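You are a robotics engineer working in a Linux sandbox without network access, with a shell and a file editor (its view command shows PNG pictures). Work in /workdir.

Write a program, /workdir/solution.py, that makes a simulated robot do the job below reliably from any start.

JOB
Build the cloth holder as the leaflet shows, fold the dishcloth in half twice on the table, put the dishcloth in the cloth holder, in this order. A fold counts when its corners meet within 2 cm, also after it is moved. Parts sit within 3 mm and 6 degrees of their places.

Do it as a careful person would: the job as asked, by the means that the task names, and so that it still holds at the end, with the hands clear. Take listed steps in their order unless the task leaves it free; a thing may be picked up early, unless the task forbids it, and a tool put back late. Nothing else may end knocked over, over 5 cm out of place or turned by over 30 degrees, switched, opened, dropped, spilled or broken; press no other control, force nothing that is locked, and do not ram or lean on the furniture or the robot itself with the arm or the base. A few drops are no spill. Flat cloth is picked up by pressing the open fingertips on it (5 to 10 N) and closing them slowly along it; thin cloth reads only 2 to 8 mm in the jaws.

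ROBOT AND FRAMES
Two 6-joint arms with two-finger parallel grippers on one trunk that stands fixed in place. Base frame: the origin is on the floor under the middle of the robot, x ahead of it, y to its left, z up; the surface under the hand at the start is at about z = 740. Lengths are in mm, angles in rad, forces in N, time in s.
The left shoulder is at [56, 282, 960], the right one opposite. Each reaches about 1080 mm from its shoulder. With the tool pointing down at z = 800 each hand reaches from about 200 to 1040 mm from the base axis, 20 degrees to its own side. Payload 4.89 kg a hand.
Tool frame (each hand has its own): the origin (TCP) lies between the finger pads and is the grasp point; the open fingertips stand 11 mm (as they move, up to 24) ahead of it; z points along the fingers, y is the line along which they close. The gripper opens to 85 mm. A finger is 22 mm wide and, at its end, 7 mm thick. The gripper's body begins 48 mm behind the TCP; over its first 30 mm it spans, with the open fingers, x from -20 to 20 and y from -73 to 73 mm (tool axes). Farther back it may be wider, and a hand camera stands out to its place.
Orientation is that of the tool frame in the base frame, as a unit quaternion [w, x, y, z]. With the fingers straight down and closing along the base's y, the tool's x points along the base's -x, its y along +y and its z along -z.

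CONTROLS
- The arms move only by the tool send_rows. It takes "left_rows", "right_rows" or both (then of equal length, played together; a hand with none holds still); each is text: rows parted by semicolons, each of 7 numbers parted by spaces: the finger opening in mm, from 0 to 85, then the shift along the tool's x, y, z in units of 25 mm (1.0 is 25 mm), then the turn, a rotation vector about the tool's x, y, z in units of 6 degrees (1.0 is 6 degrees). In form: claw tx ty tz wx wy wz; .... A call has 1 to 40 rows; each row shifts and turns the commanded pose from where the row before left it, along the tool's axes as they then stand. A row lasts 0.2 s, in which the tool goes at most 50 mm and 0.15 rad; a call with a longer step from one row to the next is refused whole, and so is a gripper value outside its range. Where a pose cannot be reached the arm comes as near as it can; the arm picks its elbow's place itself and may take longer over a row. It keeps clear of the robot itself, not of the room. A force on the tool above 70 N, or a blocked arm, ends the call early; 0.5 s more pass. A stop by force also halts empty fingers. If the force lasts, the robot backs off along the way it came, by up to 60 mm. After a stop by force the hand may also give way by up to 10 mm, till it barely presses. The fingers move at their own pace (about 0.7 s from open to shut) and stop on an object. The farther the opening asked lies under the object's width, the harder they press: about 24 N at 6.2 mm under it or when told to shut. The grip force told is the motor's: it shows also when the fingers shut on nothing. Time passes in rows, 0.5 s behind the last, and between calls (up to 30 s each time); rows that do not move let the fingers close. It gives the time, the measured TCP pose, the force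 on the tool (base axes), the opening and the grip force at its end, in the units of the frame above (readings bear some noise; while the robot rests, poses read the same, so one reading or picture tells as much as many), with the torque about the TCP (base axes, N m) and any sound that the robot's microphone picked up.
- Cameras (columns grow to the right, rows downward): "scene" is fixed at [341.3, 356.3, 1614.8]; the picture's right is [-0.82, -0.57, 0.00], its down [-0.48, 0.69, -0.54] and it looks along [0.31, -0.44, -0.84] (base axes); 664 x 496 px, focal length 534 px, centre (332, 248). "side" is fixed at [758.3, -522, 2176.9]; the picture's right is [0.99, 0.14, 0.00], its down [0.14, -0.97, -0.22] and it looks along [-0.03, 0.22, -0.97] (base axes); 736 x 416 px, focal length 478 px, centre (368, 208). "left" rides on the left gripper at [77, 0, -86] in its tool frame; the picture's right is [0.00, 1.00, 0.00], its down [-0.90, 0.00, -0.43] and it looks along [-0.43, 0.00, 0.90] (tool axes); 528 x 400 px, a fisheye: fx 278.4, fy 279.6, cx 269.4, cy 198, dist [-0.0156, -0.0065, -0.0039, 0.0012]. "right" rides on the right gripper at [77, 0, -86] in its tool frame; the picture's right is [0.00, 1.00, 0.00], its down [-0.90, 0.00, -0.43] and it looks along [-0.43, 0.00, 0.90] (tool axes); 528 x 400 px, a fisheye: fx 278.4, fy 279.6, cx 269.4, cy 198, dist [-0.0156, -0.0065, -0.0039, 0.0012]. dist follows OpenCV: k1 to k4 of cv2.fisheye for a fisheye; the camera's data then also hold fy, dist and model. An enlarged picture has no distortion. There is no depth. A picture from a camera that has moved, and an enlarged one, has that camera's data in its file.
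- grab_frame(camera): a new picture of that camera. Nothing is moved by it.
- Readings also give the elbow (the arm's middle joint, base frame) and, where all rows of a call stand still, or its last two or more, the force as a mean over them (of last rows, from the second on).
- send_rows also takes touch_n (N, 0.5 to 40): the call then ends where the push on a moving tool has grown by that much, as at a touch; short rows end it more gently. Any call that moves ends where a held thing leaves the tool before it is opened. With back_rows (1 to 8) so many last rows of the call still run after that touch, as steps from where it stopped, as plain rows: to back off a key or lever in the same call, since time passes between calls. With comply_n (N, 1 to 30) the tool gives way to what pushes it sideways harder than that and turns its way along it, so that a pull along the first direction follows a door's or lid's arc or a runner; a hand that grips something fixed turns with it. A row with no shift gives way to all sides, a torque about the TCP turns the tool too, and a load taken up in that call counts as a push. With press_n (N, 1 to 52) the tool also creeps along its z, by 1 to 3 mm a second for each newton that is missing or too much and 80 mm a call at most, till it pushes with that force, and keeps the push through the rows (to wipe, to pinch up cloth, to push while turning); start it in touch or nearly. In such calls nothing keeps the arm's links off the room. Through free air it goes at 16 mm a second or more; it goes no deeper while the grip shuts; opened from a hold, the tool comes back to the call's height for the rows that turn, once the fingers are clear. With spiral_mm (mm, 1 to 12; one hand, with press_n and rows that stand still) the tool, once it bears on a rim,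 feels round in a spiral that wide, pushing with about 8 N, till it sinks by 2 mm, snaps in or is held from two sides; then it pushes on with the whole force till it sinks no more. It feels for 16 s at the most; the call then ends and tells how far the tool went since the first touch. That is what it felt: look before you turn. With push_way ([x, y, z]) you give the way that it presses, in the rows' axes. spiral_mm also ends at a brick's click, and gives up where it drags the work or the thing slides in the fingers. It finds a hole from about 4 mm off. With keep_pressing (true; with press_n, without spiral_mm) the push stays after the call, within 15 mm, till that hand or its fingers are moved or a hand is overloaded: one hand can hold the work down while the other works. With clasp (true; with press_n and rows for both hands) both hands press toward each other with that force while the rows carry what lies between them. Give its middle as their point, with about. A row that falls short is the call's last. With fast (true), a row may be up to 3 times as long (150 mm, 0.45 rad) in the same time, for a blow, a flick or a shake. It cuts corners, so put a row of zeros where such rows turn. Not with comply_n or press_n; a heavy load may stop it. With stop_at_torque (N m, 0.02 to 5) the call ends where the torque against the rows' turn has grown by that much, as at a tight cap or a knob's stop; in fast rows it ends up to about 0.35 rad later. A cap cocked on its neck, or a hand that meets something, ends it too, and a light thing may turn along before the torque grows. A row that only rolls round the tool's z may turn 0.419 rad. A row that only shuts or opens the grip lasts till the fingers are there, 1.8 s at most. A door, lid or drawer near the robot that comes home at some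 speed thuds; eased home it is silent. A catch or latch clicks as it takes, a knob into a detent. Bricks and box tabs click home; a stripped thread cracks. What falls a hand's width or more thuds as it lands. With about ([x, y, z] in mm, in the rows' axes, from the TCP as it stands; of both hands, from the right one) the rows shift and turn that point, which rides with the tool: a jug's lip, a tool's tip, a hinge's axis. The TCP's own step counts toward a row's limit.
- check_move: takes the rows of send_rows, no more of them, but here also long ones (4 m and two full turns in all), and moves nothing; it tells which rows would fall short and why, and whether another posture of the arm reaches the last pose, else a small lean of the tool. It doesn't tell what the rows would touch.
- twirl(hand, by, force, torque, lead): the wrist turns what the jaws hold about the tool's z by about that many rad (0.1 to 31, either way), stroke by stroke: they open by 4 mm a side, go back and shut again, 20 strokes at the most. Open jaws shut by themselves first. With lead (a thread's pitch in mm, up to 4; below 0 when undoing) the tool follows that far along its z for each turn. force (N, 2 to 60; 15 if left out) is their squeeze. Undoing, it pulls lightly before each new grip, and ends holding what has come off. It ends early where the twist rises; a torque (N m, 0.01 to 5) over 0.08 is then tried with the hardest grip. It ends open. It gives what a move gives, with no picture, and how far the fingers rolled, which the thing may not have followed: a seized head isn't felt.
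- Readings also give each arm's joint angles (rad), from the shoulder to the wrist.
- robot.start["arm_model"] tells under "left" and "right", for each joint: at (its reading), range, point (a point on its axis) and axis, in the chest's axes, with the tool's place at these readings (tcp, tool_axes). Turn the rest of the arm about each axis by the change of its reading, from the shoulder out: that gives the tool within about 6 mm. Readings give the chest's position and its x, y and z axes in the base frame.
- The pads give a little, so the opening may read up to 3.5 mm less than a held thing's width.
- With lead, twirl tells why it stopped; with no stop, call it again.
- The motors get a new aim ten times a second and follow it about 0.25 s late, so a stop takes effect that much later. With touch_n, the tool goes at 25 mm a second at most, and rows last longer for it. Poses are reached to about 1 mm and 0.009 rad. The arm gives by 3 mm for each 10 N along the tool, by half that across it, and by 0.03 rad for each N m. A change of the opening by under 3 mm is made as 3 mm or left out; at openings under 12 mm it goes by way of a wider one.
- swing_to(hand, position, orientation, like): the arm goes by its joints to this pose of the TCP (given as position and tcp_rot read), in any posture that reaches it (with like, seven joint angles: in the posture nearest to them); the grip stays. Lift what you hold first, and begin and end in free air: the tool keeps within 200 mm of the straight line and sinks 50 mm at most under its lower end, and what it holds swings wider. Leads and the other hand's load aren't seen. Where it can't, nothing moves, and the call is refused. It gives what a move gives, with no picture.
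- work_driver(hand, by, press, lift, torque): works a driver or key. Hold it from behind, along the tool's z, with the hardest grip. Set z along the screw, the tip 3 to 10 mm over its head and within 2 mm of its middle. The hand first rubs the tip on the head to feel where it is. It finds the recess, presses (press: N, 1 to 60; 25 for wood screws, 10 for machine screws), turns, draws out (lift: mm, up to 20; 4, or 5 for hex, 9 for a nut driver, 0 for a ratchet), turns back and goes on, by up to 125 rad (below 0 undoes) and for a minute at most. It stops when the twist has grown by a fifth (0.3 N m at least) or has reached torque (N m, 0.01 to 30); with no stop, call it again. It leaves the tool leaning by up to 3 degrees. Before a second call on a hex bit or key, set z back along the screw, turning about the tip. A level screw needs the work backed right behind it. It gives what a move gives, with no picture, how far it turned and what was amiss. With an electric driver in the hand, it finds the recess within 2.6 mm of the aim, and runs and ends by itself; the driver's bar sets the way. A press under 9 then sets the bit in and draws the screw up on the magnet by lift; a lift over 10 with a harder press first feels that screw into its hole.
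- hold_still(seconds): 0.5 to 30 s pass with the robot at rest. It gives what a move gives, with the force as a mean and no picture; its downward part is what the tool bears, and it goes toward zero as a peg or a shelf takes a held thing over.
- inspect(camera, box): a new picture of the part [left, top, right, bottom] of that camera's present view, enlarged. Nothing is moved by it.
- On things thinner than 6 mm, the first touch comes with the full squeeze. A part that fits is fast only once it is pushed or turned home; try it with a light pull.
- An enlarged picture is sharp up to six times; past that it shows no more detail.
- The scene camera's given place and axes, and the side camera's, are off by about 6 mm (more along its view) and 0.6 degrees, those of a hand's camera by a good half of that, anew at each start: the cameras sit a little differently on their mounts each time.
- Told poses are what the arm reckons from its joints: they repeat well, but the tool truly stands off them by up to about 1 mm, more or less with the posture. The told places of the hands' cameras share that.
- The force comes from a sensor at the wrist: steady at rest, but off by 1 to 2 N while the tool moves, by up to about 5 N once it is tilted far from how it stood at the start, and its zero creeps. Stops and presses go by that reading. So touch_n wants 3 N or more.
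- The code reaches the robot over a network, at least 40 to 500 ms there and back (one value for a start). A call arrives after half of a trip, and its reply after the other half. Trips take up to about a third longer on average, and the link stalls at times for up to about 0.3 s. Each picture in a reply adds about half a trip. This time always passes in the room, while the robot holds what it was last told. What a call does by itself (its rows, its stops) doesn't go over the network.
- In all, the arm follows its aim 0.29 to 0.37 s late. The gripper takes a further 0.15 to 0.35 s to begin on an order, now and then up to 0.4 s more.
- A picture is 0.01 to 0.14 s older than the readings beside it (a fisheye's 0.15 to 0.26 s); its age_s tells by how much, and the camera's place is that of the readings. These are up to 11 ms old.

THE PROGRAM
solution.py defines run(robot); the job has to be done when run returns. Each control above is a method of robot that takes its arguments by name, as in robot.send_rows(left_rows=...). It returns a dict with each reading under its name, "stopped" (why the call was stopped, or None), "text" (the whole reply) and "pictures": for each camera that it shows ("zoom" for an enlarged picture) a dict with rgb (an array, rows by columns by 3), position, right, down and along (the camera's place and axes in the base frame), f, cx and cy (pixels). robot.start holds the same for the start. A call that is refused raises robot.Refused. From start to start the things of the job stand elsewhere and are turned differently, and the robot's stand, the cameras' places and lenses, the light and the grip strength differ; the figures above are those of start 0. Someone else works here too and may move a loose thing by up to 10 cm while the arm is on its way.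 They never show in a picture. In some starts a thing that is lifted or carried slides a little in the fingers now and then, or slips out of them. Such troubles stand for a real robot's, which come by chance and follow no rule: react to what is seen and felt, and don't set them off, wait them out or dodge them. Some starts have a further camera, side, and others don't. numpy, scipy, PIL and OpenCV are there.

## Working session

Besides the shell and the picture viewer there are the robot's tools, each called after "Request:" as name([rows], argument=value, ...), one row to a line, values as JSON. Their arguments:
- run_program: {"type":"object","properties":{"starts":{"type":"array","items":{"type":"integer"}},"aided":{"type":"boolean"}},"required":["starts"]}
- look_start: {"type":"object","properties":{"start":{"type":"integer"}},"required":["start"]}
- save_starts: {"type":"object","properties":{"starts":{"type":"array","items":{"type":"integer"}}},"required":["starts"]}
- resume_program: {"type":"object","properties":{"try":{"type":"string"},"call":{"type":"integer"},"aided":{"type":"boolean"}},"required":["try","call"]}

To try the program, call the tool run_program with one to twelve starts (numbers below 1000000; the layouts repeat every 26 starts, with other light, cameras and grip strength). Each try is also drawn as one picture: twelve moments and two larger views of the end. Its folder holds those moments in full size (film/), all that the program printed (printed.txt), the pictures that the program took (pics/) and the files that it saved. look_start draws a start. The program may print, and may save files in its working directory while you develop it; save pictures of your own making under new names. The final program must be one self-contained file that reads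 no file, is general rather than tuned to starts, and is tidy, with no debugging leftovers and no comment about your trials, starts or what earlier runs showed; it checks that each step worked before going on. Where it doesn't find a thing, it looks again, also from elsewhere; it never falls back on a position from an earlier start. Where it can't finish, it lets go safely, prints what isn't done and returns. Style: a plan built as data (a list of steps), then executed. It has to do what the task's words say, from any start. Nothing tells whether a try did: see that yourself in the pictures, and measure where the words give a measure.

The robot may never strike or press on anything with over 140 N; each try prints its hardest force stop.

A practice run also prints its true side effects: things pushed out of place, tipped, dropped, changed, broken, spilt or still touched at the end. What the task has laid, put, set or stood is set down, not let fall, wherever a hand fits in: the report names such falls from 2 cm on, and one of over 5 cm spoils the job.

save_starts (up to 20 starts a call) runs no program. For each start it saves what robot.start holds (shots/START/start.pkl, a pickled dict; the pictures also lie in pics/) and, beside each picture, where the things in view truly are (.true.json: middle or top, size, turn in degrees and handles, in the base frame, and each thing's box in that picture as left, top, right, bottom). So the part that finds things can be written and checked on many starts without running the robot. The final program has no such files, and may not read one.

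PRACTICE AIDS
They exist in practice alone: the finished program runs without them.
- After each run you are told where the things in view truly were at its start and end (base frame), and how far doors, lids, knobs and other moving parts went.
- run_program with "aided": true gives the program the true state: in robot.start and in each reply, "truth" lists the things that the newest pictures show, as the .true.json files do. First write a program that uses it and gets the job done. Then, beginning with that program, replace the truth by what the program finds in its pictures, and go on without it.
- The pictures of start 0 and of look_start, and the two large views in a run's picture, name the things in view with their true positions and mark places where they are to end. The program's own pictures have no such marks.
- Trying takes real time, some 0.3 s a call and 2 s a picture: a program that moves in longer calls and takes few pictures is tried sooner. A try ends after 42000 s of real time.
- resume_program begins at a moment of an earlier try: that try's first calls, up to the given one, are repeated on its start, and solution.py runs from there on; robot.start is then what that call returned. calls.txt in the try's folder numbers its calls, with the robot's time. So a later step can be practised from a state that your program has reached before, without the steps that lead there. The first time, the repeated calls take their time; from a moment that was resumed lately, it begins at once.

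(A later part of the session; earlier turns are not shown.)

```bash
cd /workdir; ls dev dev/src; cat dev/src/a_core.py
```

```text
dev:
cal.pkl
cl.py
colstat.py
drop.py
e1.py
e10.py
e11.py
e12.py
e13.py
e14.py
e15.py
e16.py
e2.py
e3.py
e4.py
e5.py
e6.py
e7.py
e8.py
e9.py
ed.py
fast.py
geo.py
hk.py
hook.py
lg.py
mk.sh
nobuild.py
nocloth.py
res.py
sheet.py
shim.py
show.py
sm.py
src
t1.py
t2.py
t3.py
t4.py
t5.py
t6.py
t7.py
t8.py
tap.py
tile.py
truths.py
v.py
xlib.py

dev/src:
a_core.py
b_vision.py
c_bench.py
d_build.py
e_cloth.py
z_plan.py
"""Builds the cloth holder, folds the dishcloth in half twice and lays it in the holder.

Everything is found with the two hand cameras. Lengths are in mm and angles in rad, in the base frame.
"""
import cv2
import numpy as np
from scipy import ndimage
from scipy.optimize import least_squares
from scipy.spatial.transform import Rotation

HANDS = ('left', 'right')
UP = np.array([0.0, 0.0, 1.0])
TABLE = 740.0
TRAVEL = TABLE + 150        # TCP height at which an empty hand clears the parts
WRIST_TO_TCP = 242.0
WRIST_REACH = 892.0         # safe distance of the wrist from the arm's first joint
FINGER_LINE = 0.06          # slope of the camera ray below which the fingers hide the view
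SIGHT = 0.12                # angle from the tool's z to the middle of the free view


class Trouble(Exception):
    """A step went wrong; another attempt may mend it."""


# ---------------------------------------------------------------- geometry

def turn(rotvec):
    return Rotation.from_rotvec(rotvec).as_matrix()


def heading(angle):
    return np.array([np.cos(angle), np.sin(angle), 0.0])


def bearing(vector):
    return np.arctan2(vector[1], vector[0])


def unit(vector):
    return vector / np.linalg.norm(vector, axis=-1, keepdims=True)


def at_height(point, z):
    return np.array([point[0], point[1], z])


def flat_distance(a, b):
    return np.hypot(a[0] - b[0], a[1] - b[1])


def wrap(angle, period=2 * np.pi):
    return (angle + period / 2) % period - period / 2


def pointing_down(yaw=0.0, lean=0.0, toward=0.0):
    """Tool axes with the fingers down, turned by yaw, their tips then leant toward a bearing."""
    return turn(lean * heading(toward - np.pi / 2)) @ turn(yaw * UP) @ np.diag([-1.0, 1.0, -1.0])


def tip_ahead(opening):
    """How far the fingertips stand ahead of the TCP."""
    return np.interp(opening, [0, 14, 36, 50, 70, 85], [24, 23.6, 21, 18.5, 15, 11])


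def by_tips(tips, axes, opening=0):
    """The pose of the TCP that puts the fingertips at a place."""
    return tips - tip_ahead(opening) * axes[:, 2], axes


# ---------------------------------------------------------------- pictures

class View:
    """A picture with its camera; mount is the shift and turn by which the camera sits off its told pose."""

    def __init__(self, picture, mount, white=128):
        self.lens = picture
        self.rgb = np.float32(np.asarray(picture['rgb']) / white * 128)
        self.told = np.array(picture['position'], float)
        self.axes = np.column_stack([picture['right'], picture['down'], picture['along']])
        self.mount = mount

    @property
    def eye(self):
        return self.told + self.axes @ self.mount[:3]

    def local(self, points, mount=None):
        mount = self.mount if mount is None else mount
        return ((points - self.told) @ self.axes - mount[:3]) @ turn(mount[3:])

    def in_line(self, point, others):
        """Tells whether the line of sight through a point passes close by one of some others."""
        return any(np.linalg.norm(np.cross(unit(point - self.eye), other - self.eye)) < 25 for other in others)

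    def pixels(self, local):
        x, y, z = np.moveaxis(local, -1, 0)
        lens = self.lens
        if lens.get('model') == 'fisheye':
            radius = np.hypot(x, y) + 1e-9
            angle = np.minimum(np.arctan2(radius, z), 1.5)
            scale = angle * np.polyval([*lens['dist'][::-1], 1], angle ** 2) / radius
        else:
            scale = 1 / np.maximum(z, 1e-3)
        return lens['cx'] + lens['f'] * x * scale, lens['cy'] + lens.get('fy', lens['f']) * y * scale

    def sample(self, points, past_fingers=False):
        """The colours at a grid of points in the room, and which of these points are in free view."""
        local = self.local(points)
        u, v = self.pixels(local)
        height, width = self.rgb.shape[:2]
        seen = (u > 1) & (u < width - 2) & (v > 1) & (v < height - 2)
        seen &= local[..., 2] > 0.55 * np.linalg.norm(local, axis=-1)
        if not past_fingers:
            seen &= local[..., 1] < FINGER_LINE * local[..., 2]
        return cv2.remap(self.rgb, np.float32(u - 0.5), np.float32(v - 0.5), cv2.INTER_LINEAR), seen


# ---------------------------------------------------------------- the robot

class Arms:
    """Moves the hands through poses of the base frame and takes pictures with their cameras."""

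    def __init__(self, robot):
        self.robot = robot
        self.reading = robot.start
        self.claw = {hand: 85.0 for hand in HANDS}
        self.pinning = None
        self.mount = {hand: np.zeros(6) for hand in HANDS}
        self.white = {hand: 128 for hand in HANDS}
        self.first_view, self.camera, self.shoulder = {}, {}, {}
        for hand in HANDS:
            view = self.first_view[hand] = View(robot.start['pictures'][hand], self.mount[hand])
            position, axes = self.pose(hand)
            self.camera[hand] = axes.T @ (view.told - position), axes.T @ view.axes
            self.shoulder[hand] = np.add(robot.start['chest position'], robot.start['arm_model'][hand]['point'][0])

    def pose(self, hand):
        w, x, y, z = self.reading[hand + '_tcp_rot']
        return np.array(self.reading[hand + '_position'], float), Rotation.from_quat([x, y, z, w]).as_matrix()

    def position(self, hand):
        return self.pose(hand)[0]

    def width(self, hand):
        return self.reading[hand + '_width']

    def force(self, hand):
        return np.array(self.reading[hand + '_wrist_force'])

    def slack(self, hand, position, axes):
        """How much reach the arm has to spare at a pose."""
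        return WRIST_REACH - np.linalg.norm(position - WRIST_TO_TCP * axes[:, 2] - self.shoulder[hand])

    def rows(self, hand, track):
        position, axes = self.pose(hand)
        rows = []
        for next_position, next_axes, claw in track:
            shift = axes.T @ (next_position - position) / 25
            twist = Rotation.from_matrix(axes.T @ next_axes).as_rotvec() / np.radians(6)
            rows.append(' '.join('%.5f' % value for value in (claw, *shift, *twist)))
            position, axes = next_position, next_axes
        return ';'.join(rows)

    def play(self, tracks, **options):
        """Plays (position, axes, opening) rows for one hand or both; tells whether they ran unstopped."""
        for first in range(0, max(map(len, tracks.values())), 40):
            parts = {hand: track[first:first + 40] for hand, track in tracks.items()}
            rows = {hand + '_rows': self.rows(hand, part) for hand, part in parts.items()}
            self.reading = self.robot.send_rows(**rows, **options)
            self.claw.update({hand: part[-1][2] for hand, part in parts.items()})
            if self.reading['stopped']:
                return False
        return True

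    def tracks(self, ways, step, claw=None):
        """Rows that lead each hand straight from one (position, axes) of its way to the next."""
        here = {hand: self.pose(hand) for hand in ways}
        tracks = {hand: [] for hand in ways}
        for goals in zip(*ways.values()):
            legs = {hand: (goal[0] - here[hand][0], Rotation.from_matrix(here[hand][1].T @ goal[1]).as_rotvec())
                    for hand, goal in zip(ways, goals)}
            count = 1 + int(max(max(np.linalg.norm(shift) / step, np.linalg.norm(twist) / 0.14)
                                for shift, twist in legs.values()))
            for hand, (shift, twist) in legs.items():
                opening = self.claw[hand] if claw is None else claw
                tracks[hand] += [(here[hand][0] + t * shift, here[hand][1] @ turn(t * twist), opening)
                                 for t in np.arange(1, count + 1) / count]
            here = dict(zip(ways, goals))
        return tracks

    def follow(self, ways, step=45, claw=None):
        """Leads the hands along their ways through free air and makes sure that they arrive."""
        for _ in range(2):
            if not self.play(self.tracks(ways, step, claw)):
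                raise Trouble('a move was %s' % self.reading['stopped'])
            miss = max(np.linalg.norm(self.position(hand) - way[-1][0]) for hand, way in ways.items())
            if miss < 4:
                return
            if miss > 20:
                break
            ways = {hand: way[-1:] for hand, way in ways.items()}
        raise Trouble('a hand did not reach its place')

    def move(self, hand, position, axes=None, **options):
        self.follow({hand: [(position, self.pose(hand)[1] if axes is None else axes)]}, **options)

    def way_over(self, hand, position, axes, height=TRAVEL):
        """A way that rises to a height, crosses and sinks; the wrist turns by way of its rest position."""
        here, here_axes = self.pose(hand)
        start = at_height(here, max(here[2], height))
        end = at_height(position, max(position[2], height))
        yaws = [wrap(bearing(a[:, 1] + np.cross(a[:, 0], UP)) - np.pi / 2) for a in (here_axes, axes)]
        if abs(yaws[1] - yaws[0]) > 2.5:
            halfway = pointing_down(np.mean(yaws))
        else:
            halfway = here_axes @ turn(Rotation.from_matrix(here_axes.T @ axes).as_rotvec() / 2)
        return [(start, here_axes), ((start + end) / 2, halfway), (end, axes), (position, axes)]

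    def park(self, *hands):
        """Takes hands out to their own sides, clear of the work and of the other arm."""
        places = {hand: self.shoulder[hand] * (1, 1.65, 1) + (370, 0, 0) for hand in hands}
        ways = {hand: self.way_over(hand, place, pointing_down()) for hand, place in places.items()
                if flat_distance(self.position(hand), place) > 30}
        if ways:
            self.follow(ways)

    def travel(self, hand, position, axes, height=TRAVEL, **options):
        """Takes one hand over the table to a pose, after the other has made room if it is in the way."""
        other = HANDS[hand == 'left']
        outward = np.sign(self.shoulder[other][1])
        if (self.position(other)[1] - position[1]) * outward < 330 and other != self.pinning:
            self.park(other)
        self.follow({hand: self.way_over(hand, position, axes, height)}, **options)

    def lower(self, hand, goal, axes=None, force=5, step=3):
        """Feels its way down to a position; tells whether it came to bear on something."""
        way = {hand: [(goal, self.pose(hand)[1] if axes is None else axes)]}
        unloaded = self.force(hand)
        for _ in range(3):
            arrived = self.play(self.tracks(way, step), touch_n=force)
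            bearing_on = np.linalg.norm(self.force(hand) - unloaded) > (3 if arrived else 1.5)
            if arrived or bearing_on:
                return bearing_on
        return True

    def rise(self, hand):
        """Lifts an open hand off whatever it bears on."""
        position, axes = self.pose(hand)
        way = {hand: [(at_height(position, TRAVEL), axes)]}
        if position[2] < TRAVEL - 5 and not self.play(self.tracks(way, 20)):
            self.follow(way, step=20)

    def grip(self, hands, openings, **options):
        return self.play({hand: [(*self.pose(hand), opening) for opening in openings] for hand in hands}, **options)

    def snap(self, hand, target=None, radius=None):
        """The whole picture of a hand's camera, or an enlarged one of a target."""
        if target is None:
            return View(self.robot.grab_frame(camera=hand)['pictures'][hand], self.mount[hand], self.white[hand])
        position, axes = self.pose(hand)
        place, camera_axes = self.camera[hand]
        whole = self.first_view[hand]
        local = ((target - position) @ axes - place) @ camera_axes
        size = np.array(whole.rgb.shape[1::-1])
        middle = np.clip(whole.pixels(local), 20, size - 20)
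        half = whole.lens['f'] * np.arctan(radius / np.linalg.norm(local))
        box = [int(value) for value in (*np.maximum(middle - half, 0), *np.minimum(middle + half, size))]
        return View(self.robot.inspect(camera=hand, box=box)['pictures']['zoom'], self.mount[hand], self.white[hand])

    def viewpoint(self, hand, target, distance, yaw=0.0, slant=0.0):
        """A pose that puts the target in the middle of the free view, as steep as the arm's reach allows."""
        sight = np.array([-np.sin(SIGHT), 0, np.cos(SIGHT)])
        outward = bearing(target - self.shoulder[hand])
        for lean in np.arange(0, 0.9, 0.05):
            axes = turn(lean * heading(outward - np.pi / 2)) @ pointing_down(yaw, slant, yaw)
            position = target - axes @ (self.camera[hand][0] + distance * sight)
            if self.slack(hand, position, axes) > 10:
                break
        return position, axes

    def look(self, hand, target, radius, distance, yaw=0.0, slant=0.0):
        self.travel(hand, *self.viewpoint(hand, target, distance, yaw, slant))
        return self.snap(hand, target, radius) if radius else self.snap(hand)
```

```bash
cd /workdir; cat dev/src/e_cloth.py dev/src/z_plan.py
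```

```text
# ---------------------------------------------------------------- the dishcloth

FOLDED_SIDES = ((CLOTH_SIDE,) * 4, (299, 154, 308, 156), (147, 148, 134, 142))      # of the top layer, by folds
OVERHANG = 22.0             # how far the folded cloth stands over the table's edge to be taken
LAYING_WAY = ((72, 190), (72, 118), (45, 100), (-10, 65), (-47, 28), (-50, 15))     # fingertips: depth, height


def holds_cloth(arms, hand):
    return arms.claw[hand] == 0 and arms.width(hand) > 2.6


def stroke(bench, hand, spot, yaw, end, end_yaw, opening):
    """Presses the fingertips lightly on the cloth and draws it along."""
    arms = bench.arms
    arms.travel(hand, spot + 45 * UP, pointing_down(yaw), claw=opening)
    if not arms.lower(hand, at_height(spot, TABLE + 10)):
        raise Trouble('the fingers did not come down on the dishcloth')
    arms.grip([hand], [opening] * 3, press_n=4)
    arms.play(arms.tracks({hand: [(at_height(end, arms.position(hand)[2]), pointing_down(end_yaw))]}, 8), press_n=4)


def smooth_cloth(bench):
    """Strokes outward the corner of the open cloth that has drawn in the most."""
    cloth = bench.cloth
    square = cloth.middle + np.array([(x, y, 0) for x, y in Sheet.ORDER]) @ turn(-cloth.yaw * UP) * CLOTH_SIDE / 2
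    corner, place = max(zip(cloth.corners, square), key=lambda pair: (pair[1] - pair[0]) @ (pair[1] - cloth.middle))
    outward = unit(place - cloth.middle)
    pull = place - corner + 20 * unit(place - corner) + 8 * outward
    spot = corner - 30 * outward
    stroke(bench, bench.nearer_hand(spot), spot, 0, spot + pull, 0, 20)


def slide_cloth(bench, margin):
    """Draws the cloth until it lies smooth and square beside the holder, a margin inside the table's edge."""
    for _ in range(7):
        locate_cloth(bench)
        cloth = bench.cloth
        near = cloth.corners[:2].mean(axis=0)
        leftmost = bench.base.position[1] - BASE_HALF - FOLDING_ROOM - cloth.sides[0] / 2
        goal = np.array([bench.edge + margin, np.clip(near[1], leftmost - 10 - 30 * bench.folds, leftmost), near[2]])
        if abs(goal[0] - near[0]) > 6 or abs(goal[1] - near[1]) > 12 or abs(cloth.yaw) > 0.07:
            inset = 70 if bench.folds else 45
            stroke(bench, 'right', near + inset * heading(cloth.yaw), cloth.yaw, goal + (inset, 0, 0), 0, 70)
            cloth.middle += goal - near
        elif not bench.folds and cloth.sides.min() < CLOTH_SIDE - 9:
            smooth_cloth(bench)
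        else:
            return
    raise Trouble('the dishcloth does not come to lie smooth in its place')


def pinch(bench, spots, yaw, opening):
    """Presses open fingertips on the cloth and closes them along it; a hand leans where it could not reach."""
    arms, ways = bench.arms, {}
    for hand, spot in spots.items():
        leans = sorted(np.arange(-0.5, 0.51, 0.05), key=abs)
        poses = [by_tips(at_height(spot, TABLE + 30), pointing_down(yaw, lean, yaw), opening) for lean in leans]
        ways[hand] = arms.way_over(hand, *max(poses, key=lambda pose: min(arms.slack(hand, *pose), -18)))
    arms.follow(ways, claw=opening)
    for hand in spots:
        arms.lower(hand, arms.position(hand) - 35 * UP)
    arms.grip(spots, [opening] * 2 + list(np.linspace(opening, 0, 8)) + [0] * 2, press_n=7 + bench.folds)
    if not all(holds_cloth(arms, hand) for hand in spots):
        raise Trouble('the dishcloth was not pinched')


def lay_over(bench, ends, yaw, outward):
    """Swings pinched cloth over to where the fingertips are to end and draws the open fingers out from it."""
    arms, arcs = bench.arms, {}
    for hand, end in ends.items():
        position, axes = arms.pose(hand)
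        start = position + tip_ahead(0) * axes[:, 2]
        twist = Rotation.from_matrix(axes.T @ pointing_down(yaw, 0.6, outward)).as_rotvec()
        arcs[hand] = [by_tips(start + (end - start) * (1 - np.cos(a)) / 2 + 85 * np.sin(a) * UP,
                              axes @ turn(twist * a / np.pi)) for a in np.linspace(0, np.pi, 11)[1:]]
    if not arms.play(arms.tracks(arcs, 15)) or not all(holds_cloth(arms, hand) for hand in ends):
        reached = np.argmin([np.linalg.norm(arms.position('right') - position) for position, _ in arcs['right']])
        arms.follow({hand: way[reached::-1] for hand, way in arcs.items()}, step=15)
        raise Trouble('the dishcloth slipped from the fingers')
    opening = 30 + 5 * bench.folds
    arms.grip(ends, [opening - 15, opening, opening])
    bench.folds += 1
    bench.cloth.middle -= 58 * heading(outward)
    arms.follow({hand: [by_tips(end - back * heading(outward) + up * UP, pointing_down(yaw, 0.35, outward))
                        for back, up in ((55, 12), (58, 60))] for hand, end in ends.items()}, step=10)


def check_fold(bench):
    """Corners that miss each other make the top layer longer or shorter by half as much."""
    locate_cloth(bench)
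    if np.abs(bench.cloth.sides - FOLDED_SIDES[bench.folds]).max() > 12:
        raise Trouble('the corners of the dishcloth do not meet')


def first_fold(bench):
    """Folds the far half of the cloth onto the near half, a corner in each hand."""
    if bench.folds == 0:
        slide_cloth(bench, 0)
        near_left, near_right, far_right, far_left = bench.cloth.corners
        yaw = bench.cloth.yaw
        frame = turn(yaw * UP)
        pinch(bench, {'left': far_left + frame @ (-18, -24, 0), 'right': far_right + frame @ (-18, 24, 0)},
              yaw + np.pi / 2, 46)
        lay_over(bench, {'left': near_left + frame @ (51, -32, 17), 'right': near_right + frame @ (68, 20, 17)},
                 yaw + np.pi / 2, yaw)
    check_fold(bench)


def second_fold(bench):
    """Folds the left half of the cloth onto the right half."""
    if bench.folds == 1:
        locate_cloth(bench)
        near_left, near_right = bench.cloth.corners[:2]
        yaw = bench.cloth.yaw
        frame = turn(yaw * UP)
        pinch(bench, {'right': near_left + frame @ (72, -17, 0)}, yaw, 50)
        lay_over(bench, {'right': near_right + frame @ (68, 70, 16)}, yaw, yaw + np.pi / 2)
    check_fold(bench)


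def carry_cloth(bench):
    """Takes the folded cloth by its faces at the table's edge and lays it into the holder."""
    arms = bench.arms
    slide_cloth(bench, -OVERHANG)
    locate_base(bench)
    tips = np.array([bench.edge + 11, bench.cloth.corners[1, 1] + 54, TABLE + 10])
    grasp, axes = by_tips(tips, pointing_down(-np.pi / 2, np.pi / 4))
    arms.travel('left', grasp + (-25, 0, 10), axes, claw=70, step=25)
    arms.move('left', grasp, step=15)
    arms.grip(['left'], [35, 0])
    if not holds_cloth(arms, 'left'):
        raise Trouble('the folded dishcloth was not gripped')
    way = [by_tips(bench.base.at(depth, -15, height), bench.base.axes @ axes) for depth, height in LAYING_WAY]
    arms.follow({'left': [(grasp + (20, 0, 70), axes), (grasp + (90, 0, 215), axes), way[0]]}, step=25)
    arms.follow({'left': way[1:]}, step=15)
    position, axes = arms.pose('left')
    upper = axes[:, 1] * np.sign(axes[2, 1])
    arms.play({'left': [(position + upper * (opening - 10) / 2, axes, opening) for opening in (20, 30, 40, 50, 50)]})
    arms.move('left', arms.position('left') + bench.base.axes @ (-50, 0, 32), step=6)


def stow_cloth(bench):
    """Brings the folded cloth into the holder, and nudges it if it lies against a side."""
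    for _ in range(4):
        cloth = find_cloth([locate_base(bench)], bench.base.at(0, 0, 23), 170)
        if cloth is None or base_gap(bench, cloth.middle) > 0:
            carry_cloth(bench)
        elif base_gap(bench, cloth.corners).max() > -15:
            stroke(bench, 'left', cloth.middle, cloth.yaw, bench.base.position, bench.base.yaw, 50)
        else:
            return
    raise Trouble('the dishcloth does not lie in the holder')


# ---------------------------------------------------------------- the plan

def stand_clear(bench):
    bench.arms.park(*HANDS)


PLAN = [
    ('find the things', survey),
    ('slide the base clear of the dishcloth', make_room),
    ('calibrate the left camera', calibrate, 'left'),
    ('calibrate the right camera', calibrate, 'right'),
    ('set the back left post', fit_post, (1, 1)),
    ('set the front left post', fit_post, (-1, 1)),
    ('set the back right post', fit_post, (1, -1)),
    ('set the front right post', fit_post, (-1, -1)),
    ('put on the left rail', fit_rail, (0, 1)),
    ('put on the right rail', fit_rail, (0, -1)),
    ('put on the back rail', fit_rail, (1, 0)),
    ('fold the dishcloth in half', first_fold),
    ('fold it in half again', second_fold),
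    ('lay it into the holder', stow_cloth),
    ('take the hands clear', stand_clear),
]
ATTEMPTS = 8


def let_go(bench):
    """Sets down whatever a hand still holds, opens it and lifts it clear."""
    arms = bench.arms
    bench.posts, bench.rails = [], []
    for hand in HANDS:
        if arms.claw[hand] == 0:
            bench.lost.insert(0, arms.position(hand))
            if arms.width(hand) > 1.5:
                arms.lower(hand, at_height(arms.position(hand), TABLE + 25), step=5)
            arms.grip([hand], [40])
        arms.rise(hand)
    unpin_cloth(bench)


def carry_out(bench, name, action, *arguments):
    for _ in range(ATTEMPTS):
        try:
            action(bench, *arguments)
            return True
        except (Trouble, ValueError, bench.arms.robot.Refused) as trouble:
            print('%s: %s' % (name, trouble))
        try:
            let_go(bench)
        except (Trouble, ValueError, bench.arms.robot.Refused) as trouble:
            print('letting go: %s' % trouble)
    return False


def run(robot):
    bench = Bench(robot)
    for index, step in enumerate(PLAN):
        if not carry_out(bench, *step):
            print('Not done: ' + '; '.join(name for name, *_ in PLAN[index:]))
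            return
```

```bash
cd /workdir; cat dev/src/c_bench.py
```

```text
# ---------------------------------------------------------------- what is known of the table

class Bench:
    """The robot together with what it has last seen of the things on the table."""

    def __init__(self, robot):
        self.arms = Arms(robot)
        self.edge = None        # x of the table's front edge
        self.cloth = None       # the cloth's top layer
        self.folds = 0
        self.board = None       # the middle of the board that the parts come on
        self.base = None
        self.home = None        # where the base is to stand
        self.posts = []         # loose standing posts
        self.rails = []         # loose rails
        self.filled = set()     # the sockets that have got their posts
        self.railed = set()     # the sides that have got their rails
        self.lost = []          # where parts went missing, the latest first

    def nearer_hand(self, point):
        return min(HANDS, key=lambda hand: flat_distance(self.arms.shoulder[hand], point))

    def reaches(self, hand, point):
        return self.arms.slack(hand, at_height(point, TABLE + 130), pointing_down()) > 0

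    def taker(self, point):
        """The hand that is to take something at a point: the left one if it reaches there."""
        for hand in HANDS:
            if self.reaches(hand, point):
                return hand
        raise Trouble('a part is out of reach')

    def socket(self, corner):
        return self.base.at(SOCKET * corner[0], SOCKET * corner[1])

    def search(self, finder, first_places, distance, name):
        """Looks at the likeliest places and then all over the work area until the finder finds something."""
        sweep = [at_height((self.edge + x, self.cloth.middle[1] + y), TABLE)
                 for x in (130, 300) for y in (-250, 0, 250, -500, 500)]
        for place in [place for place in first_places if place is not None] + sweep:
            place = at_height(place, BOARD)
            view = self.arms.look(self.nearer_hand(place), place, 0.48 * distance, distance)
            found = finder(view, place)
            if found:
                return found
        raise Trouble('no %s was found' % name)


def survey(bench):
    """Finds the cloth, the table's edge, the holder's base and the board from high above."""
    arms = bench.arms
    seen_at = spot_cloth(arms.first_view.values())
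    for x, y in ((650, 0), (850, 0), (500, 0), (650, -200), (650, 200), (750, 0)):
        middle = np.array([x, y, CLOTH_TOP]) if seen_at is None else seen_at
        arms.follow({hand: arms.way_over(hand, *arms.viewpoint(hand, middle + (0, aside, 0), 560), TABLE + 320)
                     for hand, aside in zip(HANDS, (170, -280))})
        pictures = {hand: arms.snap(hand).lens for hand in HANDS}
        seen_at = spot_cloth([View(pictures[hand], arms.mount[hand]) for hand in HANDS])
        if seen_at is not None and flat_distance(seen_at, middle) < 30:
            break
    else:
        raise Trouble('the dishcloth was not found')
    arms.white = {hand: table_white(View(pictures[hand], arms.mount[hand])) for hand in HANDS}
    views = [View(pictures[hand], arms.mount[hand], arms.white[hand]) for hand in HANDS]
    bench.cloth = find_cloth(views[:1], seen_at, 260)
    bench.edge = find_table_edge(views, seen_at)
    if bench.cloth is None or bench.edge is None:
        raise Trouble('the outline of the dishcloth or the edge of the table was not seen')
    bench.board, bench.home = spot_board(views, bench.edge), base_goal(bench)
    bench.base = find_base(views[:1], seen_at + (0, 250, 0), (350, 400)) or find_base(views, seen_at, (350, 800))
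    if bench.base is None:
        bench.base = bench.search(lambda view, place: find_base([view], place, 350), [], 500, 'base')


def locate_base(bench):
    """Looks at the base from above, searches for it if it is gone, and returns the view."""
    for _ in range(3):
        expected = bench.base.position
        view = bench.arms.look('left', expected, 190, 380)
        bench.base = (find_base([view], expected, 280) or
                      bench.search(lambda view, place: find_base([view], place, 350), [expected], 500, 'base'))
        if flat_distance(bench.base.position, expected) < 45:
            return view
    raise Trouble('the base does not stay in view')


def calibrate(bench, hand):
    """Works out how a hand's camera really sits, from three views of the base."""
    if hand == 'left':
        locate_base(bench)
    base = base_part(bench.base.position, bench.base.yaw)
    views = [bench.arms.look(hand, base.position, 170, distance, yaw, slant)
             for distance, yaw, slant in ((260, -1.3, 0.15), (360, 0, 0), (260, 1.3, 0.15))]
    fit([base], views, (8, 5, 3, 2), bench.arms.mount[hand])
    if base.support < 0.45:
        bench.arms.mount[hand][:] = 0
        make_room(bench)
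        raise Trouble('the views of the base do not agree')


# ---------------------------------------------------------------- making room

CORNERS = ((1, 1), (-1, 1), (1, -1), (-1, -1))      # along the base's axes: back or front, left or right
RELAY = (-1, -1)            # the socket that both hands reach
FOLDING_ROOM = 50.0         # between the cloth and the holder


def base_goal(bench):
    """Where the base is square to the table, clear of the cloth and within reach of both hands."""
    cloth_side = np.percentile(bench.cloth.outline[:, 1], 90) + HEM
    return base_part((bench.edge + BASE_HALF + 35, cloth_side + FOLDING_ROOM + BASE_HALF), 0)


def base_gap(bench, points):
    """How far points are from the base; below zero where they lie over it."""
    return np.abs(((points - bench.base.position) @ bench.base.axes)[..., :2]).max(axis=-1) - BASE_HALF


def pin_cloth(bench):
    """Holds the cloth down with the right hand beside the place where it touches the base, if it does."""
    arms, cloth = bench.arms, bench.cloth
    touching = cloth.outline[base_gap(bench, cloth.outline) < HEM + 12]
    if arms.pinning or not len(touching):
        return
    spots = np.linspace(touching.mean(axis=0), 2 * cloth.middle - touching.mean(axis=0), 60)
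    spot = spots[np.argmax(np.minimum(base_gap(bench, spots), 62))]
    arms.travel('right', at_height(spot, TABLE + 45), pointing_down(np.pi / 2), claw=85)
    arms.lower('right', at_height(spot, TABLE + 5))
    if arms.position('right')[2] > FLOOR + tip_ahead(85) - 3:
        raise Trouble('something lies where the dishcloth is to be held')
    arms.grip(['right'], [85] * 4, press_n=25, keep_pressing=True)
    arms.pinning = 'right'


def unpin_cloth(bench):
    if bench.arms.pinning:
        bench.arms.pinning = None
        bench.arms.rise('right')
        locate_cloth(bench)


def drag_base(bench, corner, goal):
    """Takes the base by a socket and slides it toward a pose."""
    arms, yaw = bench.arms, wrap(bench.base.yaw, np.pi / 2)
    swing = np.clip(wrap(goal.yaw - bench.base.yaw), -0.8, 0.8)
    start = bench.socket(corner) + 26.5 * UP
    end = goal.at(SOCKET * corner[0], SOCKET * corner[1], 26.5)
    arms.travel('left', start + 65 * UP, pointing_down(yaw), claw=52)
    if arms.lower('left', start, step=5):
        raise Trouble('something is in the way at the socket')
    arms.grip(['left'], [35, 0])
    if abs(arms.width('left') - 22) < 4 and arms.play(arms.tracks({'left': [(end, pointing_down(yaw + swing))]}, 8)):
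        bench.base = goal
    arms.grip(['left'], [52])


def slide_base(bench, goal, tolerance=14):
    for _ in range(8):
        locate_base(bench)
        shifts = {corner: flat_distance(goal.at(SOCKET * corner[0], SOCKET * corner[1]), bench.socket(corner))
                  for corner in CORNERS}
        if max(shifts.values()) < tolerance:
            return unpin_cloth(bench)
        pin_cloth(bench)
        free = [corner for corner in CORNERS if bench.reaches('left', bench.socket(corner))
                and not (bench.arms.pinning and bench.socket(corner)[1] < bench.base.position[1] + 20)]
        if not free:
            raise Trouble('no socket is free to take the base by')
        drag_base(bench, max(free, key=shifts.get), goal)
    raise Trouble('the base does not come to its place')


def make_room(bench):
    """Slides the base to its place; if the cloth hangs on to it, the base is pulled farther aside first."""
    slide_base(bench, bench.home)
    if base_gap(bench, bench.cloth.outline).min() < HEM + 8:
        slide_base(bench, base_part(bench.home.at(0, 30), 0))
        raise Trouble('the dishcloth hung on to the base')


def locate_cloth(bench):
    """Looks at the cloth's top layer from above."""
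    middle, level, distance = bench.cloth.middle, CLOTH_LEVELS[bench.folds], (440, 420, 300)[bench.folds]
    for extra in (0, 100, 100, 100):
        view = bench.arms.look('right', at_height(middle, level), 0.48 * (distance + extra), distance + extra)
        sheet = find_cloth([view], at_height(middle, level), 280)
        if sheet:
            bench.cloth = sheet
            return view
        middle, = bench.search(lambda view, place: [spot for spot in [spot_cloth([view])] if spot is not None],
                               [middle], 560, 'dishcloth')
    raise Trouble('the outline of the dishcloth was not seen')
```

```bash
cd /workdir; cat dev/src/b_vision.py
```

```text
# ---------------------------------------------------------------- the parts

BASE_HALF = 120.0
FLOOR = TABLE + 14          # the top of the holder's base
SOCKET = 104.0              # from the base's middle lines to its sockets
SOCKET_DEPTH = 14.0
POST_LENGTH = 68.0
POST_THICK = 40.0           # length of a post's thick end, on which the rails rest
BAR = 14.0                  # width and height of a rail, and a post's diameter
BOARD = TABLE + 10          # the top of the board that the parts come on
CLOTH_TOP = TABLE + 5
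CLOTH_LEVELS = (CLOTH_TOP, TABLE + 14, TABLE + 25)      # of the top layer, by the number of folds
CLOTH_SIDE = 305.0
HEM = 5.0

LIGHT = (0.33, 0.33, 0.33)
TEAL = (-1.0, 0.5, 0.5)
STRIPE = (0.0, -1.0, 0.7)
ANY = (0.0, 0.0, 0.0)


def arc(middle, radius, tint, count, start=0.0, sweep=2 * np.pi):
    """Edge points along a level circle; each row holds a place, its normal and the tint that falls along it."""
    angles = start + sweep * (np.arange(count) + 0.5) / count
    normals = np.column_stack([np.cos(angles), np.sin(angles), 0 * angles])
    return np.hstack([middle + abs(radius) * normals, np.sign(radius) * normals, np.tile(tint, (count, 1))])


def segment(start, end, normal, tint, count):
    return np.hstack([np.linspace(start, end, count), np.tile([*normal, *tint], (count, 1))])


def base_edges(eye):
    """The stripes and socket rims; the origin is the middle of the floor and x points to the back side."""
    edges = []
    for out, along in ((heading(a), heading(a + np.pi / 2)) for a in (-np.pi / 2, 0, np.pi / 2)):
        for sign in (-1, 1):
            side, end = (SOCKET + 6 * sign) * out, SOCKET * out + 86 * sign * along
            edges.append(segment(side - 80 * along, side + 80 * along, sign * out, STRIPE, 20))
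            edges.append(segment(end - 3 * out, end + 3 * out, sign * along, STRIPE, 3))
    for x, y in ((1, 1), (1, -1), (-1, 1), (-1, -1)):
        edges += [arc((SOCKET * x, SOCKET * y, SOCKET_DEPTH), radius, LIGHT, 12) for radius in (11.2, -8.45)]
    return np.vstack(edges)


def rail_edges(eye):
    """A rail's outline as seen from the eye; the origin is the middle of its top and x runs along it."""
    edges = []
    for sign in (-1, 1):
        edges.append(segment((-90, 7 * sign, -1), (90, 7 * sign, -1), (0, sign, 0), TEAL, 24))
        edges.append(arc((SOCKET * sign, 0, -0.2), 10.5, TEAL, 20, np.arccos(sign) - 2.2, 4.4))
    edges = np.vstack(edges)
    facing = np.sum((eye - edges[:, :3]) * edges[:, 3:6], axis=1) > 0
    edges[facing, 2] = -BAR - edges[facing, 2]
    return np.vstack([edges] + [arc((SOCKET * sign, 0, 0), -6.2, LIGHT, 10) for sign in (-1, 1)])


def post_edges(eye):
    """A post's outline as seen from the eye; the origin is its thick end and z runs along it."""
    front = bearing(eye)
    edges = []
    for side in (heading(front + np.pi / 2), heading(front - np.pi / 2)):
        edges.append(segment(4.5 * side + 46 * UP, 4.5 * side + 65 * UP, side, ANY, 5))
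        edges.append(segment(7 * side + 14 * UP, 7 * side + 38 * UP, side, ANY, 4))
    edges.append(arc(POST_LENGTH * UP, 3.0, LIGHT, 14))
    edges.append(arc(POST_THICK * UP, 6.8, LIGHT, 16, front - 2.2, 4.4))
    return np.vstack(edges)


class Part:
    """A rigid part's pose; play is how far a fit may shift and turn it along and about its own axes."""

    def __init__(self, edges, position, axes, play):
        self.edges, self.position, self.axes, self.play = edges, np.array(position, float), axes, np.array(play)
        self.support = 0.0

    def at(self, x, y=0.0, z=0.0):
        return self.position + self.axes @ (x, y, z)

    @property
    def yaw(self):
        return bearing(self.axes[:, 0])

    def nudged(self, change):
        change = change * self.play
        return self.position + self.axes @ change[:3], self.axes @ turn(change[3:])


def base_part(position, yaw):
    return Part(base_edges, at_height(position, FLOOR), turn(yaw * UP), (20, 20, 0, 0, 0, 0.2))


def rail_part(position, axes):
    return Part(rail_edges, position, axes, (20, 20, 8, 0.05, 0.1, 0.2))


def post_part(position, height_play=0):
    return Part(post_edges, position, np.eye(3), (20, 20, height_play, 0, 0, 0))


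# ---------------------------------------------------------------- fitting parts to edges

def falls(profiles, tints):
    """How steeply each colour profile loses its tint or, without a tint, changes at all."""
    slopes = -np.gradient(cv2.GaussianBlur(profiles, (9, 1), 1.5), axis=1)
    return np.where(tints.any(axis=1)[:, None], np.einsum('nkc,nc->nk', slopes, tints),
                    np.linalg.norm(slopes, axis=2) / np.sqrt(3))


class Trace:
    """The edges that one view shows near a part's outline."""

    def __init__(self, part, view, reach):
        edges = part.edges((view.eye - part.position) @ part.axes)
        points, normals = part.position + edges[:, :3] @ part.axes.T, edges[:, 3:6] @ part.axes.T
        offsets = np.linspace(-reach, reach, 31)
        profiles, seen = view.sample(points[:, None] + normals[:, None] * offsets[:, None])
        slopes = falls(profiles, edges[:, 6:])
        peaks = slopes.argmax(axis=1)
        crest = np.maximum(slopes - 0.5 * slopes.max(axis=1, keepdims=True), 1e-9)
        close = np.abs(np.arange(31) - peaks[:, None]) <= 6
        found = points + normals * np.average(np.tile(offsets, (len(edges), 1)), 1, crest * close)[:, None]
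        contrast = np.sum(slopes * close, axis=1)
        keep = seen.all(axis=1) & (contrast > 6) & (peaks > 1) & (peaks < 29)
        self.view, self.model, self.in_view = view, edges[keep, :3], seen.all(axis=1).sum()
        self.weights = np.sqrt(np.minimum(contrast[keep] / 30, 1))
        tangents = np.cross(part.axes[:, 2], normals)
        self.planes = unit(np.cross(view.local(found), view.local(found + tangents)))[keep]

    def misses(self, position, axes, mount=None):
        """By how many mm the outline misses the traced edges with the part at a pose."""
        return np.sum(self.view.local(position + self.model @ axes.T, mount) * self.planes, axis=1)


def fit(parts, views, reaches=(5, 3, 2), mount=None):
    """Moves parts onto the edges in the views; given a camera's mount, it corrects that as well."""
    mount_play = np.array([3, 3, 4, 0.006, 0.006, 0.006])
    for reach in reaches:
        traces = [[Trace(part, view, reach) for view in views] for part in parts]

        def misses(values):
            values = values.reshape(-1, 6)
            errors = np.concatenate([
                trace.misses(*part.nudged(change), values[-1] * mount_play if trace.view.mount is mount else None)
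                * trace.weights for part, change, own in zip(parts, values, traces) for trace in own])
            tolerance = reach / 8
            return np.append(errors / (1 + (errors / tolerance) ** 2) ** 0.35, 0.3 * values)

        start = np.append(np.zeros(6 * len(parts)), [] if mount is None else mount / mount_play)
        best = least_squares(misses, start, max_nfev=30).x.reshape(-1, 6)
        if mount is not None:
            mount[:] = best[-1] * mount_play
        for part, change, own in zip(parts, best, traces):
            part.position, part.axes = part.nudged(change)
            hits = sum(np.sum(np.abs(trace.misses(part.position, part.axes)) < 0.6) for trace in own)
            part.support = hits / max(sum(trace.in_view for trace in own), 30)


def best_fit(guesses, views):
    for guess in guesses:
        fit([guess], views, (7, 4, 2.5))
    return max(guesses, key=lambda guess: guess.support)


# ---------------------------------------------------------------- finding things by their colours

class Map:
    """What some views show of a level plane, on a grid whose rows run along x and columns along y."""

    def __init__(self, views, middle, half, grain):
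        self.grain = grain
        self.corner = np.array(middle) - (*np.broadcast_to(half, 2), 0)
        rows, columns = np.indices(np.int32(2 * np.broadcast_to(half, 2) / grain))
        self.points = self.place(rows, columns)
        self.rgb, self.seen = np.zeros(self.points.shape, np.float32), np.zeros(rows.shape, bool)
        nearest = np.full(rows.shape, np.inf)
        for view in views:
            rgb, seen = view.sample(self.points)
            distance = np.linalg.norm(self.points - view.eye, axis=2)
            use = seen & (distance < nearest)
            self.rgb[use], self.seen[use], nearest[use] = rgb[use], True, distance[use]
        logs = np.log(cv2.GaussianBlur(self.rgb, (0, 0), 0.6) + 12)
        red, yellow = logs[..., 0] - logs[..., 1], logs[..., 1] - logs[..., 2]
        self.dark = self.rgb.max(axis=2) < 40
        self.cloth = (red > 0.3) & (yellow > 0.65)
        self.wood = (red > 0.06) & (red < 0.32) & (yellow > 0.14) & (yellow < 0.5)
        self.stripe = (red > 0.09) & (red < 0.4) & (yellow < 0.7 * red)
        self.rail = red < -0.3
        self.slate = (abs(red + 0.13) < 0.08) & (abs(yellow + 0.14) < 0.08)
        self.grey = (abs(red) < 0.2) & (abs(yellow) < 0.3)
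        self.table = (abs(red) < 0.06) & (abs(yellow) < 0.08) & ~self.dark

    def place(self, row, column):
        return self.corner + self.grain * np.stack([row, column, 0 * row], axis=-1)

    def matches(self, image, pattern, size, angles):
        """For each cell, the best match of a pattern(along, across) with an image(angle), and that angle."""
        x, y = self.grain * (np.indices((2 * int(size / self.grain) + 1,) * 2) - int(size / self.grain))
        scores = np.array([cv2.filter2D(np.float32(image(a)), -1, np.float32(pattern(
            x * np.cos(a) + y * np.sin(a), y * np.cos(a) - x * np.sin(a))), borderType=cv2.BORDER_CONSTANT)
            for a in angles]) * self.grain ** 2
        return scores.max(axis=0), angles[scores.argmax(axis=0)]


def best_cell(scores):
    return np.unravel_index(scores.argmax(), scores.shape)


def largest_patch(mask):
    count, labels, stats, _ = cv2.connectedComponentsWithStats(np.uint8(mask))
    return labels == 1 + stats[1:, cv2.CC_STAT_AREA].argmax() if count > 1 else mask


def grown(mask, cells):
    return cv2.dilate(np.uint8(mask), np.ones((2 * cells + 1,) * 2)) > 0


def shrunk(mask, cells):
    return cv2.erode(np.uint8(mask), np.ones((2 * cells + 1,) * 2), borderValue=0) > 0


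def wide_map(views):
    return Map(views, (750, 0, CLOTH_TOP), (450, 900), 4)


def spot_cloth(views):
    """The middle of as much of the cloth as the views show."""
    top = wide_map(views)
    cloth = largest_patch(top.cloth)
    return top.points[cloth].mean(axis=0) if cloth.sum() * top.grain ** 2 > 70 ** 2 else None


def spot_board(views, table_edge):
    top = wide_map(views)
    board = largest_patch((top.slate | top.rail) & (top.points[..., 0] > table_edge + 15))
    return top.points[board].mean(axis=0) if board.sum() * top.grain ** 2 > 120 ** 2 else None


def table_white(view):
    """The colour that a view gives to the bare table round the cloth."""
    top = wide_map([view])
    cloth = largest_patch(top.cloth)
    colours = top.rgb[grown(cloth, 12) & ~grown(cloth, 4) & top.seen]
    greys = colours[np.ptp(np.log(colours + 12), axis=1) < 0.4]
    if len(greys) < 50:
        raise Trouble('the table round the cloth is not in view')
    return np.median(greys[greys[:, 2] >= np.median(greys[:, 2])], axis=0)


def find_base(views, middle, half):
    top = Map(views, at_height(middle, FLOOR), half, 3)
    evidence = np.where(top.wood | top.stripe, 1, np.where(top.cloth | top.rail | top.dark, 0, -1))
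    scores, angles = top.matches(lambda _: evidence, lambda u, v: np.maximum(abs(u), abs(v)) < BASE_HALF,
                                 175, np.radians(np.arange(-45, 45, 1.5)))
    cell = best_cell(scores)
    if scores[cell] < BASE_HALF ** 2:
        return None
    near = Map(views, top.points[cell], 180, 1.5)

    def bare_front(yaw):
        u, v, _ = np.moveaxis((near.points - top.points[cell]) @ turn(yaw * UP), -1, 0)
        band = (abs(u + SOCKET) < 9) & (abs(v) < 80)
        return near.wood[band].mean() - 2 * near.stripe[band].mean() + 0.1 * np.cos(yaw)

    yaw = max(angles[cell] + np.arange(-1, 3) * np.pi / 2, key=bare_front)
    base = best_fit([base_part(top.points[cell] + turn(yaw * UP) @ (x, y, 0), yaw)
                     for x, y in ((0, 0), (9, 0), (-9, 0), (0, 9), (0, -9))], views)
    return base if base.support > 0.2 else None


def find_rails(views, middle, half):
    top = Map(views, middle, half, 2)
    left_over, rails = top.rail.copy(), []
    for _ in range(3):
        scores, angles = top.matches(lambda _: left_over, lambda u, v: (abs(u) < 114) * np.clip(8 - abs(v), 0, 2) / 2,
                                     118, np.radians(np.arange(-90, 90, 2)))
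        cell = best_cell(cv2.GaussianBlur(scores, (0, 0), 1))
        if scores[cell] < 110 * BAR:
            break
        rail = rail_part(top.points[cell], turn(angles[cell] * UP))
        local = (top.points - rail.position) @ rail.axes
        left_over &= (abs(local[..., 0]) > 122) | (abs(local[..., 1]) > 10)
        rails.append(rail)
    return rails


def peaks(scores, least, spacing, count):
    """The cells of the highest local maxima of a score."""
    cells = np.argwhere((scores >= cv2.dilate(scores, np.ones((spacing, spacing)))) & (scores > least))
    return sorted(map(tuple, cells), key=lambda cell: -scores[cell])[:count]


def find_standing_posts(views, middle, half):
    """Posts that stand on the level of a point, the clearest first."""
    top = Map(views, middle, half, 1.5)
    edges = post_edges(heading(0))
    scores, counts = np.zeros(top.seen.shape), np.zeros(top.seen.shape)
    for view in views:
        front = unit((view.eye - top.points) * (1, 1, 0) + 1e-6)
        frames = np.stack([front, np.cross(UP, front), np.broadcast_to(UP, front.shape)], axis=-1)
        for edge in edges:
            (inside, seen), (outside, _) = (view.sample(top.points + frames @ (edge[:3] + side * edge[3:6]))
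                                            for side in (-1.1, 1.1))
            step = inside - outside
            contrast = step @ edge[6:] if edge[6:].any() else np.abs(step).mean(axis=2)
            scores += seen * np.tanh(contrast / 15)
            counts += seen
    scores /= np.maximum(counts, 0.7 * len(views) * len(edges))
    posts = [post_part(top.points[cell], 8) for cell in peaks(scores, 0.45, 15, 8)]
    for post in posts:
        fit([post], views, (2.5, 2))
    return sorted((post for post in posts if post.support > 0.5), key=lambda post: -post.support)


def find_lying_posts(views, middle, half):
    """The middles and bearings of posts that lie near a point; each is a grey gleam between dark flanks."""
    top = Map(views, at_height(middle, TABLE + 14), half, 1.5)
    shine = np.log(cv2.GaussianBlur(top.rgb.min(axis=2), (0, 0), 0.7) + 12)

    def gleam(angle):
        across = heading(angle + np.pi / 2)[:2] / top.grain
        flanks = [ndimage.shift(shine, side * across, order=1) for side in (-6, 6)]
        return np.clip(4 * (shine - np.maximum(*flanks)), 0, 1) * top.grey

    def pattern(u, v):
        return np.clip(2.5 - abs(v), 0, 1) * ((abs(u) < 32) - 1.5 * (abs(abs(u) - 47) < 8)) / 256

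    scores, angles = top.matches(gleam, pattern, 56, np.radians(np.arange(-90, 90, 4)))
    scores = cv2.GaussianBlur(scores, (0, 0), 0.8) * shrunk(top.seen, 24)
    return [(top.points[cell], angles[cell]) for cell in peaks(scores, 0.58, 25, 6)]


def find_post_on_cloth(view, middle):
    """The thick end of a post that lies in the midst of the cloth, and the bearing from there to its thin end."""
    top = Map([view], at_height(middle, CLOTH_TOP + BAR / 2), 55, 0.5)
    points = top.points[largest_patch(top.seen & ~top.cloth)]
    if not 400 < len(points) * top.grain ** 2 < 1200:
        return None
    centre = points.mean(axis=0)
    along = np.linalg.svd(points - centre, full_matrices=False)[2][0]
    run = (points - centre) @ along
    to_middle = along * (run.max() + run.min()) / 2
    return centre + to_middle - unit(to_middle) * POST_LENGTH / 2, bearing(to_middle)


def find_table_edge(views, behind):
    """The x of the table's front edge before a point on the table."""
    top = Map(views, at_height(behind - (150, 0, 0), TABLE), (150, 200), 1)
    share = top.table.sum(axis=1) / np.maximum(top.seen.sum(axis=1), 50)
    in_view = top.seen.sum(axis=1) > 100
    rise = np.convolve(share, np.repeat([1, -1], 8) / 8, 'same') * (np.convolve(in_view, np.ones(17), 'same') > 16)
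    return top.points[rise.argmax(), 0, 0] if rise.max() > 0.3 else None


class Sheet:
    """The top layer of the cloth; each side runs from a corner to the next."""

    ORDER = ((-1, 1), (-1, -1), (1, -1), (1, 1))      # near left, near right, far right, far left

    def __init__(self, outline):
        self.outline = outline
        yaw = wrap(np.radians(cv2.minAreaRect(np.float32(outline[:, :2]))[2]), np.pi / 2)
        self.corners = np.array([self.corner(turn(yaw * UP) * (x, y, 1)) for x, y in self.ORDER])
        self.middle = self.corners.mean(axis=0)
        self.yaw = bearing(self.corners[0] - self.corners[1]) - np.pi / 2
        self.sides = flat_distance(self.corners.T, np.roll(self.corners, -1, axis=0).T)

    def corner(self, outward):
        """Where the outer sides of the hem meet, at the corner that lies along two outward axes."""
        local = self.outline @ outward
        rough = local[np.argmax(local[:, 0] + local[:, 1])]
        back = rough - local
        lines = []
        for axis in (0, 1):
            run, depth = back[:, 1 - axis], back[:, axis]
            use = (run > 5) & (run < 40) & (abs(depth) < 0.7 * run)
            lines.append(np.polyfit(run[use], depth[use] - HEM, 1) if use.sum() > 8 else (0, -HEM))
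        meeting = np.linalg.solve([[1, -lines[0][0]], [-lines[1][0], 1]], [lines[0][1], lines[1][1]])
        return outward @ (rough - (*meeting, 0))


def find_cloth(views, middle, half):
    """The cloth's top layer at the level of a point, if all of it is in view."""
    top = Map(views, middle, half, 1)
    mask = cv2.morphologyEx(np.uint8(top.cloth), cv2.MORPH_OPEN, np.ones((5, 5)))
    outline = max(cv2.findContours(mask, cv2.RETR_EXTERNAL, cv2.CHAIN_APPROX_NONE)[0],
                  key=cv2.contourArea, default=None)
    if outline is None or cv2.contourArea(outline) < 80 ** 2:
        return None
    columns, rows = outline[:, 0].T
    return Sheet(top.points[rows, columns]) if shrunk(top.seen, 2)[rows, columns].all() else None
```

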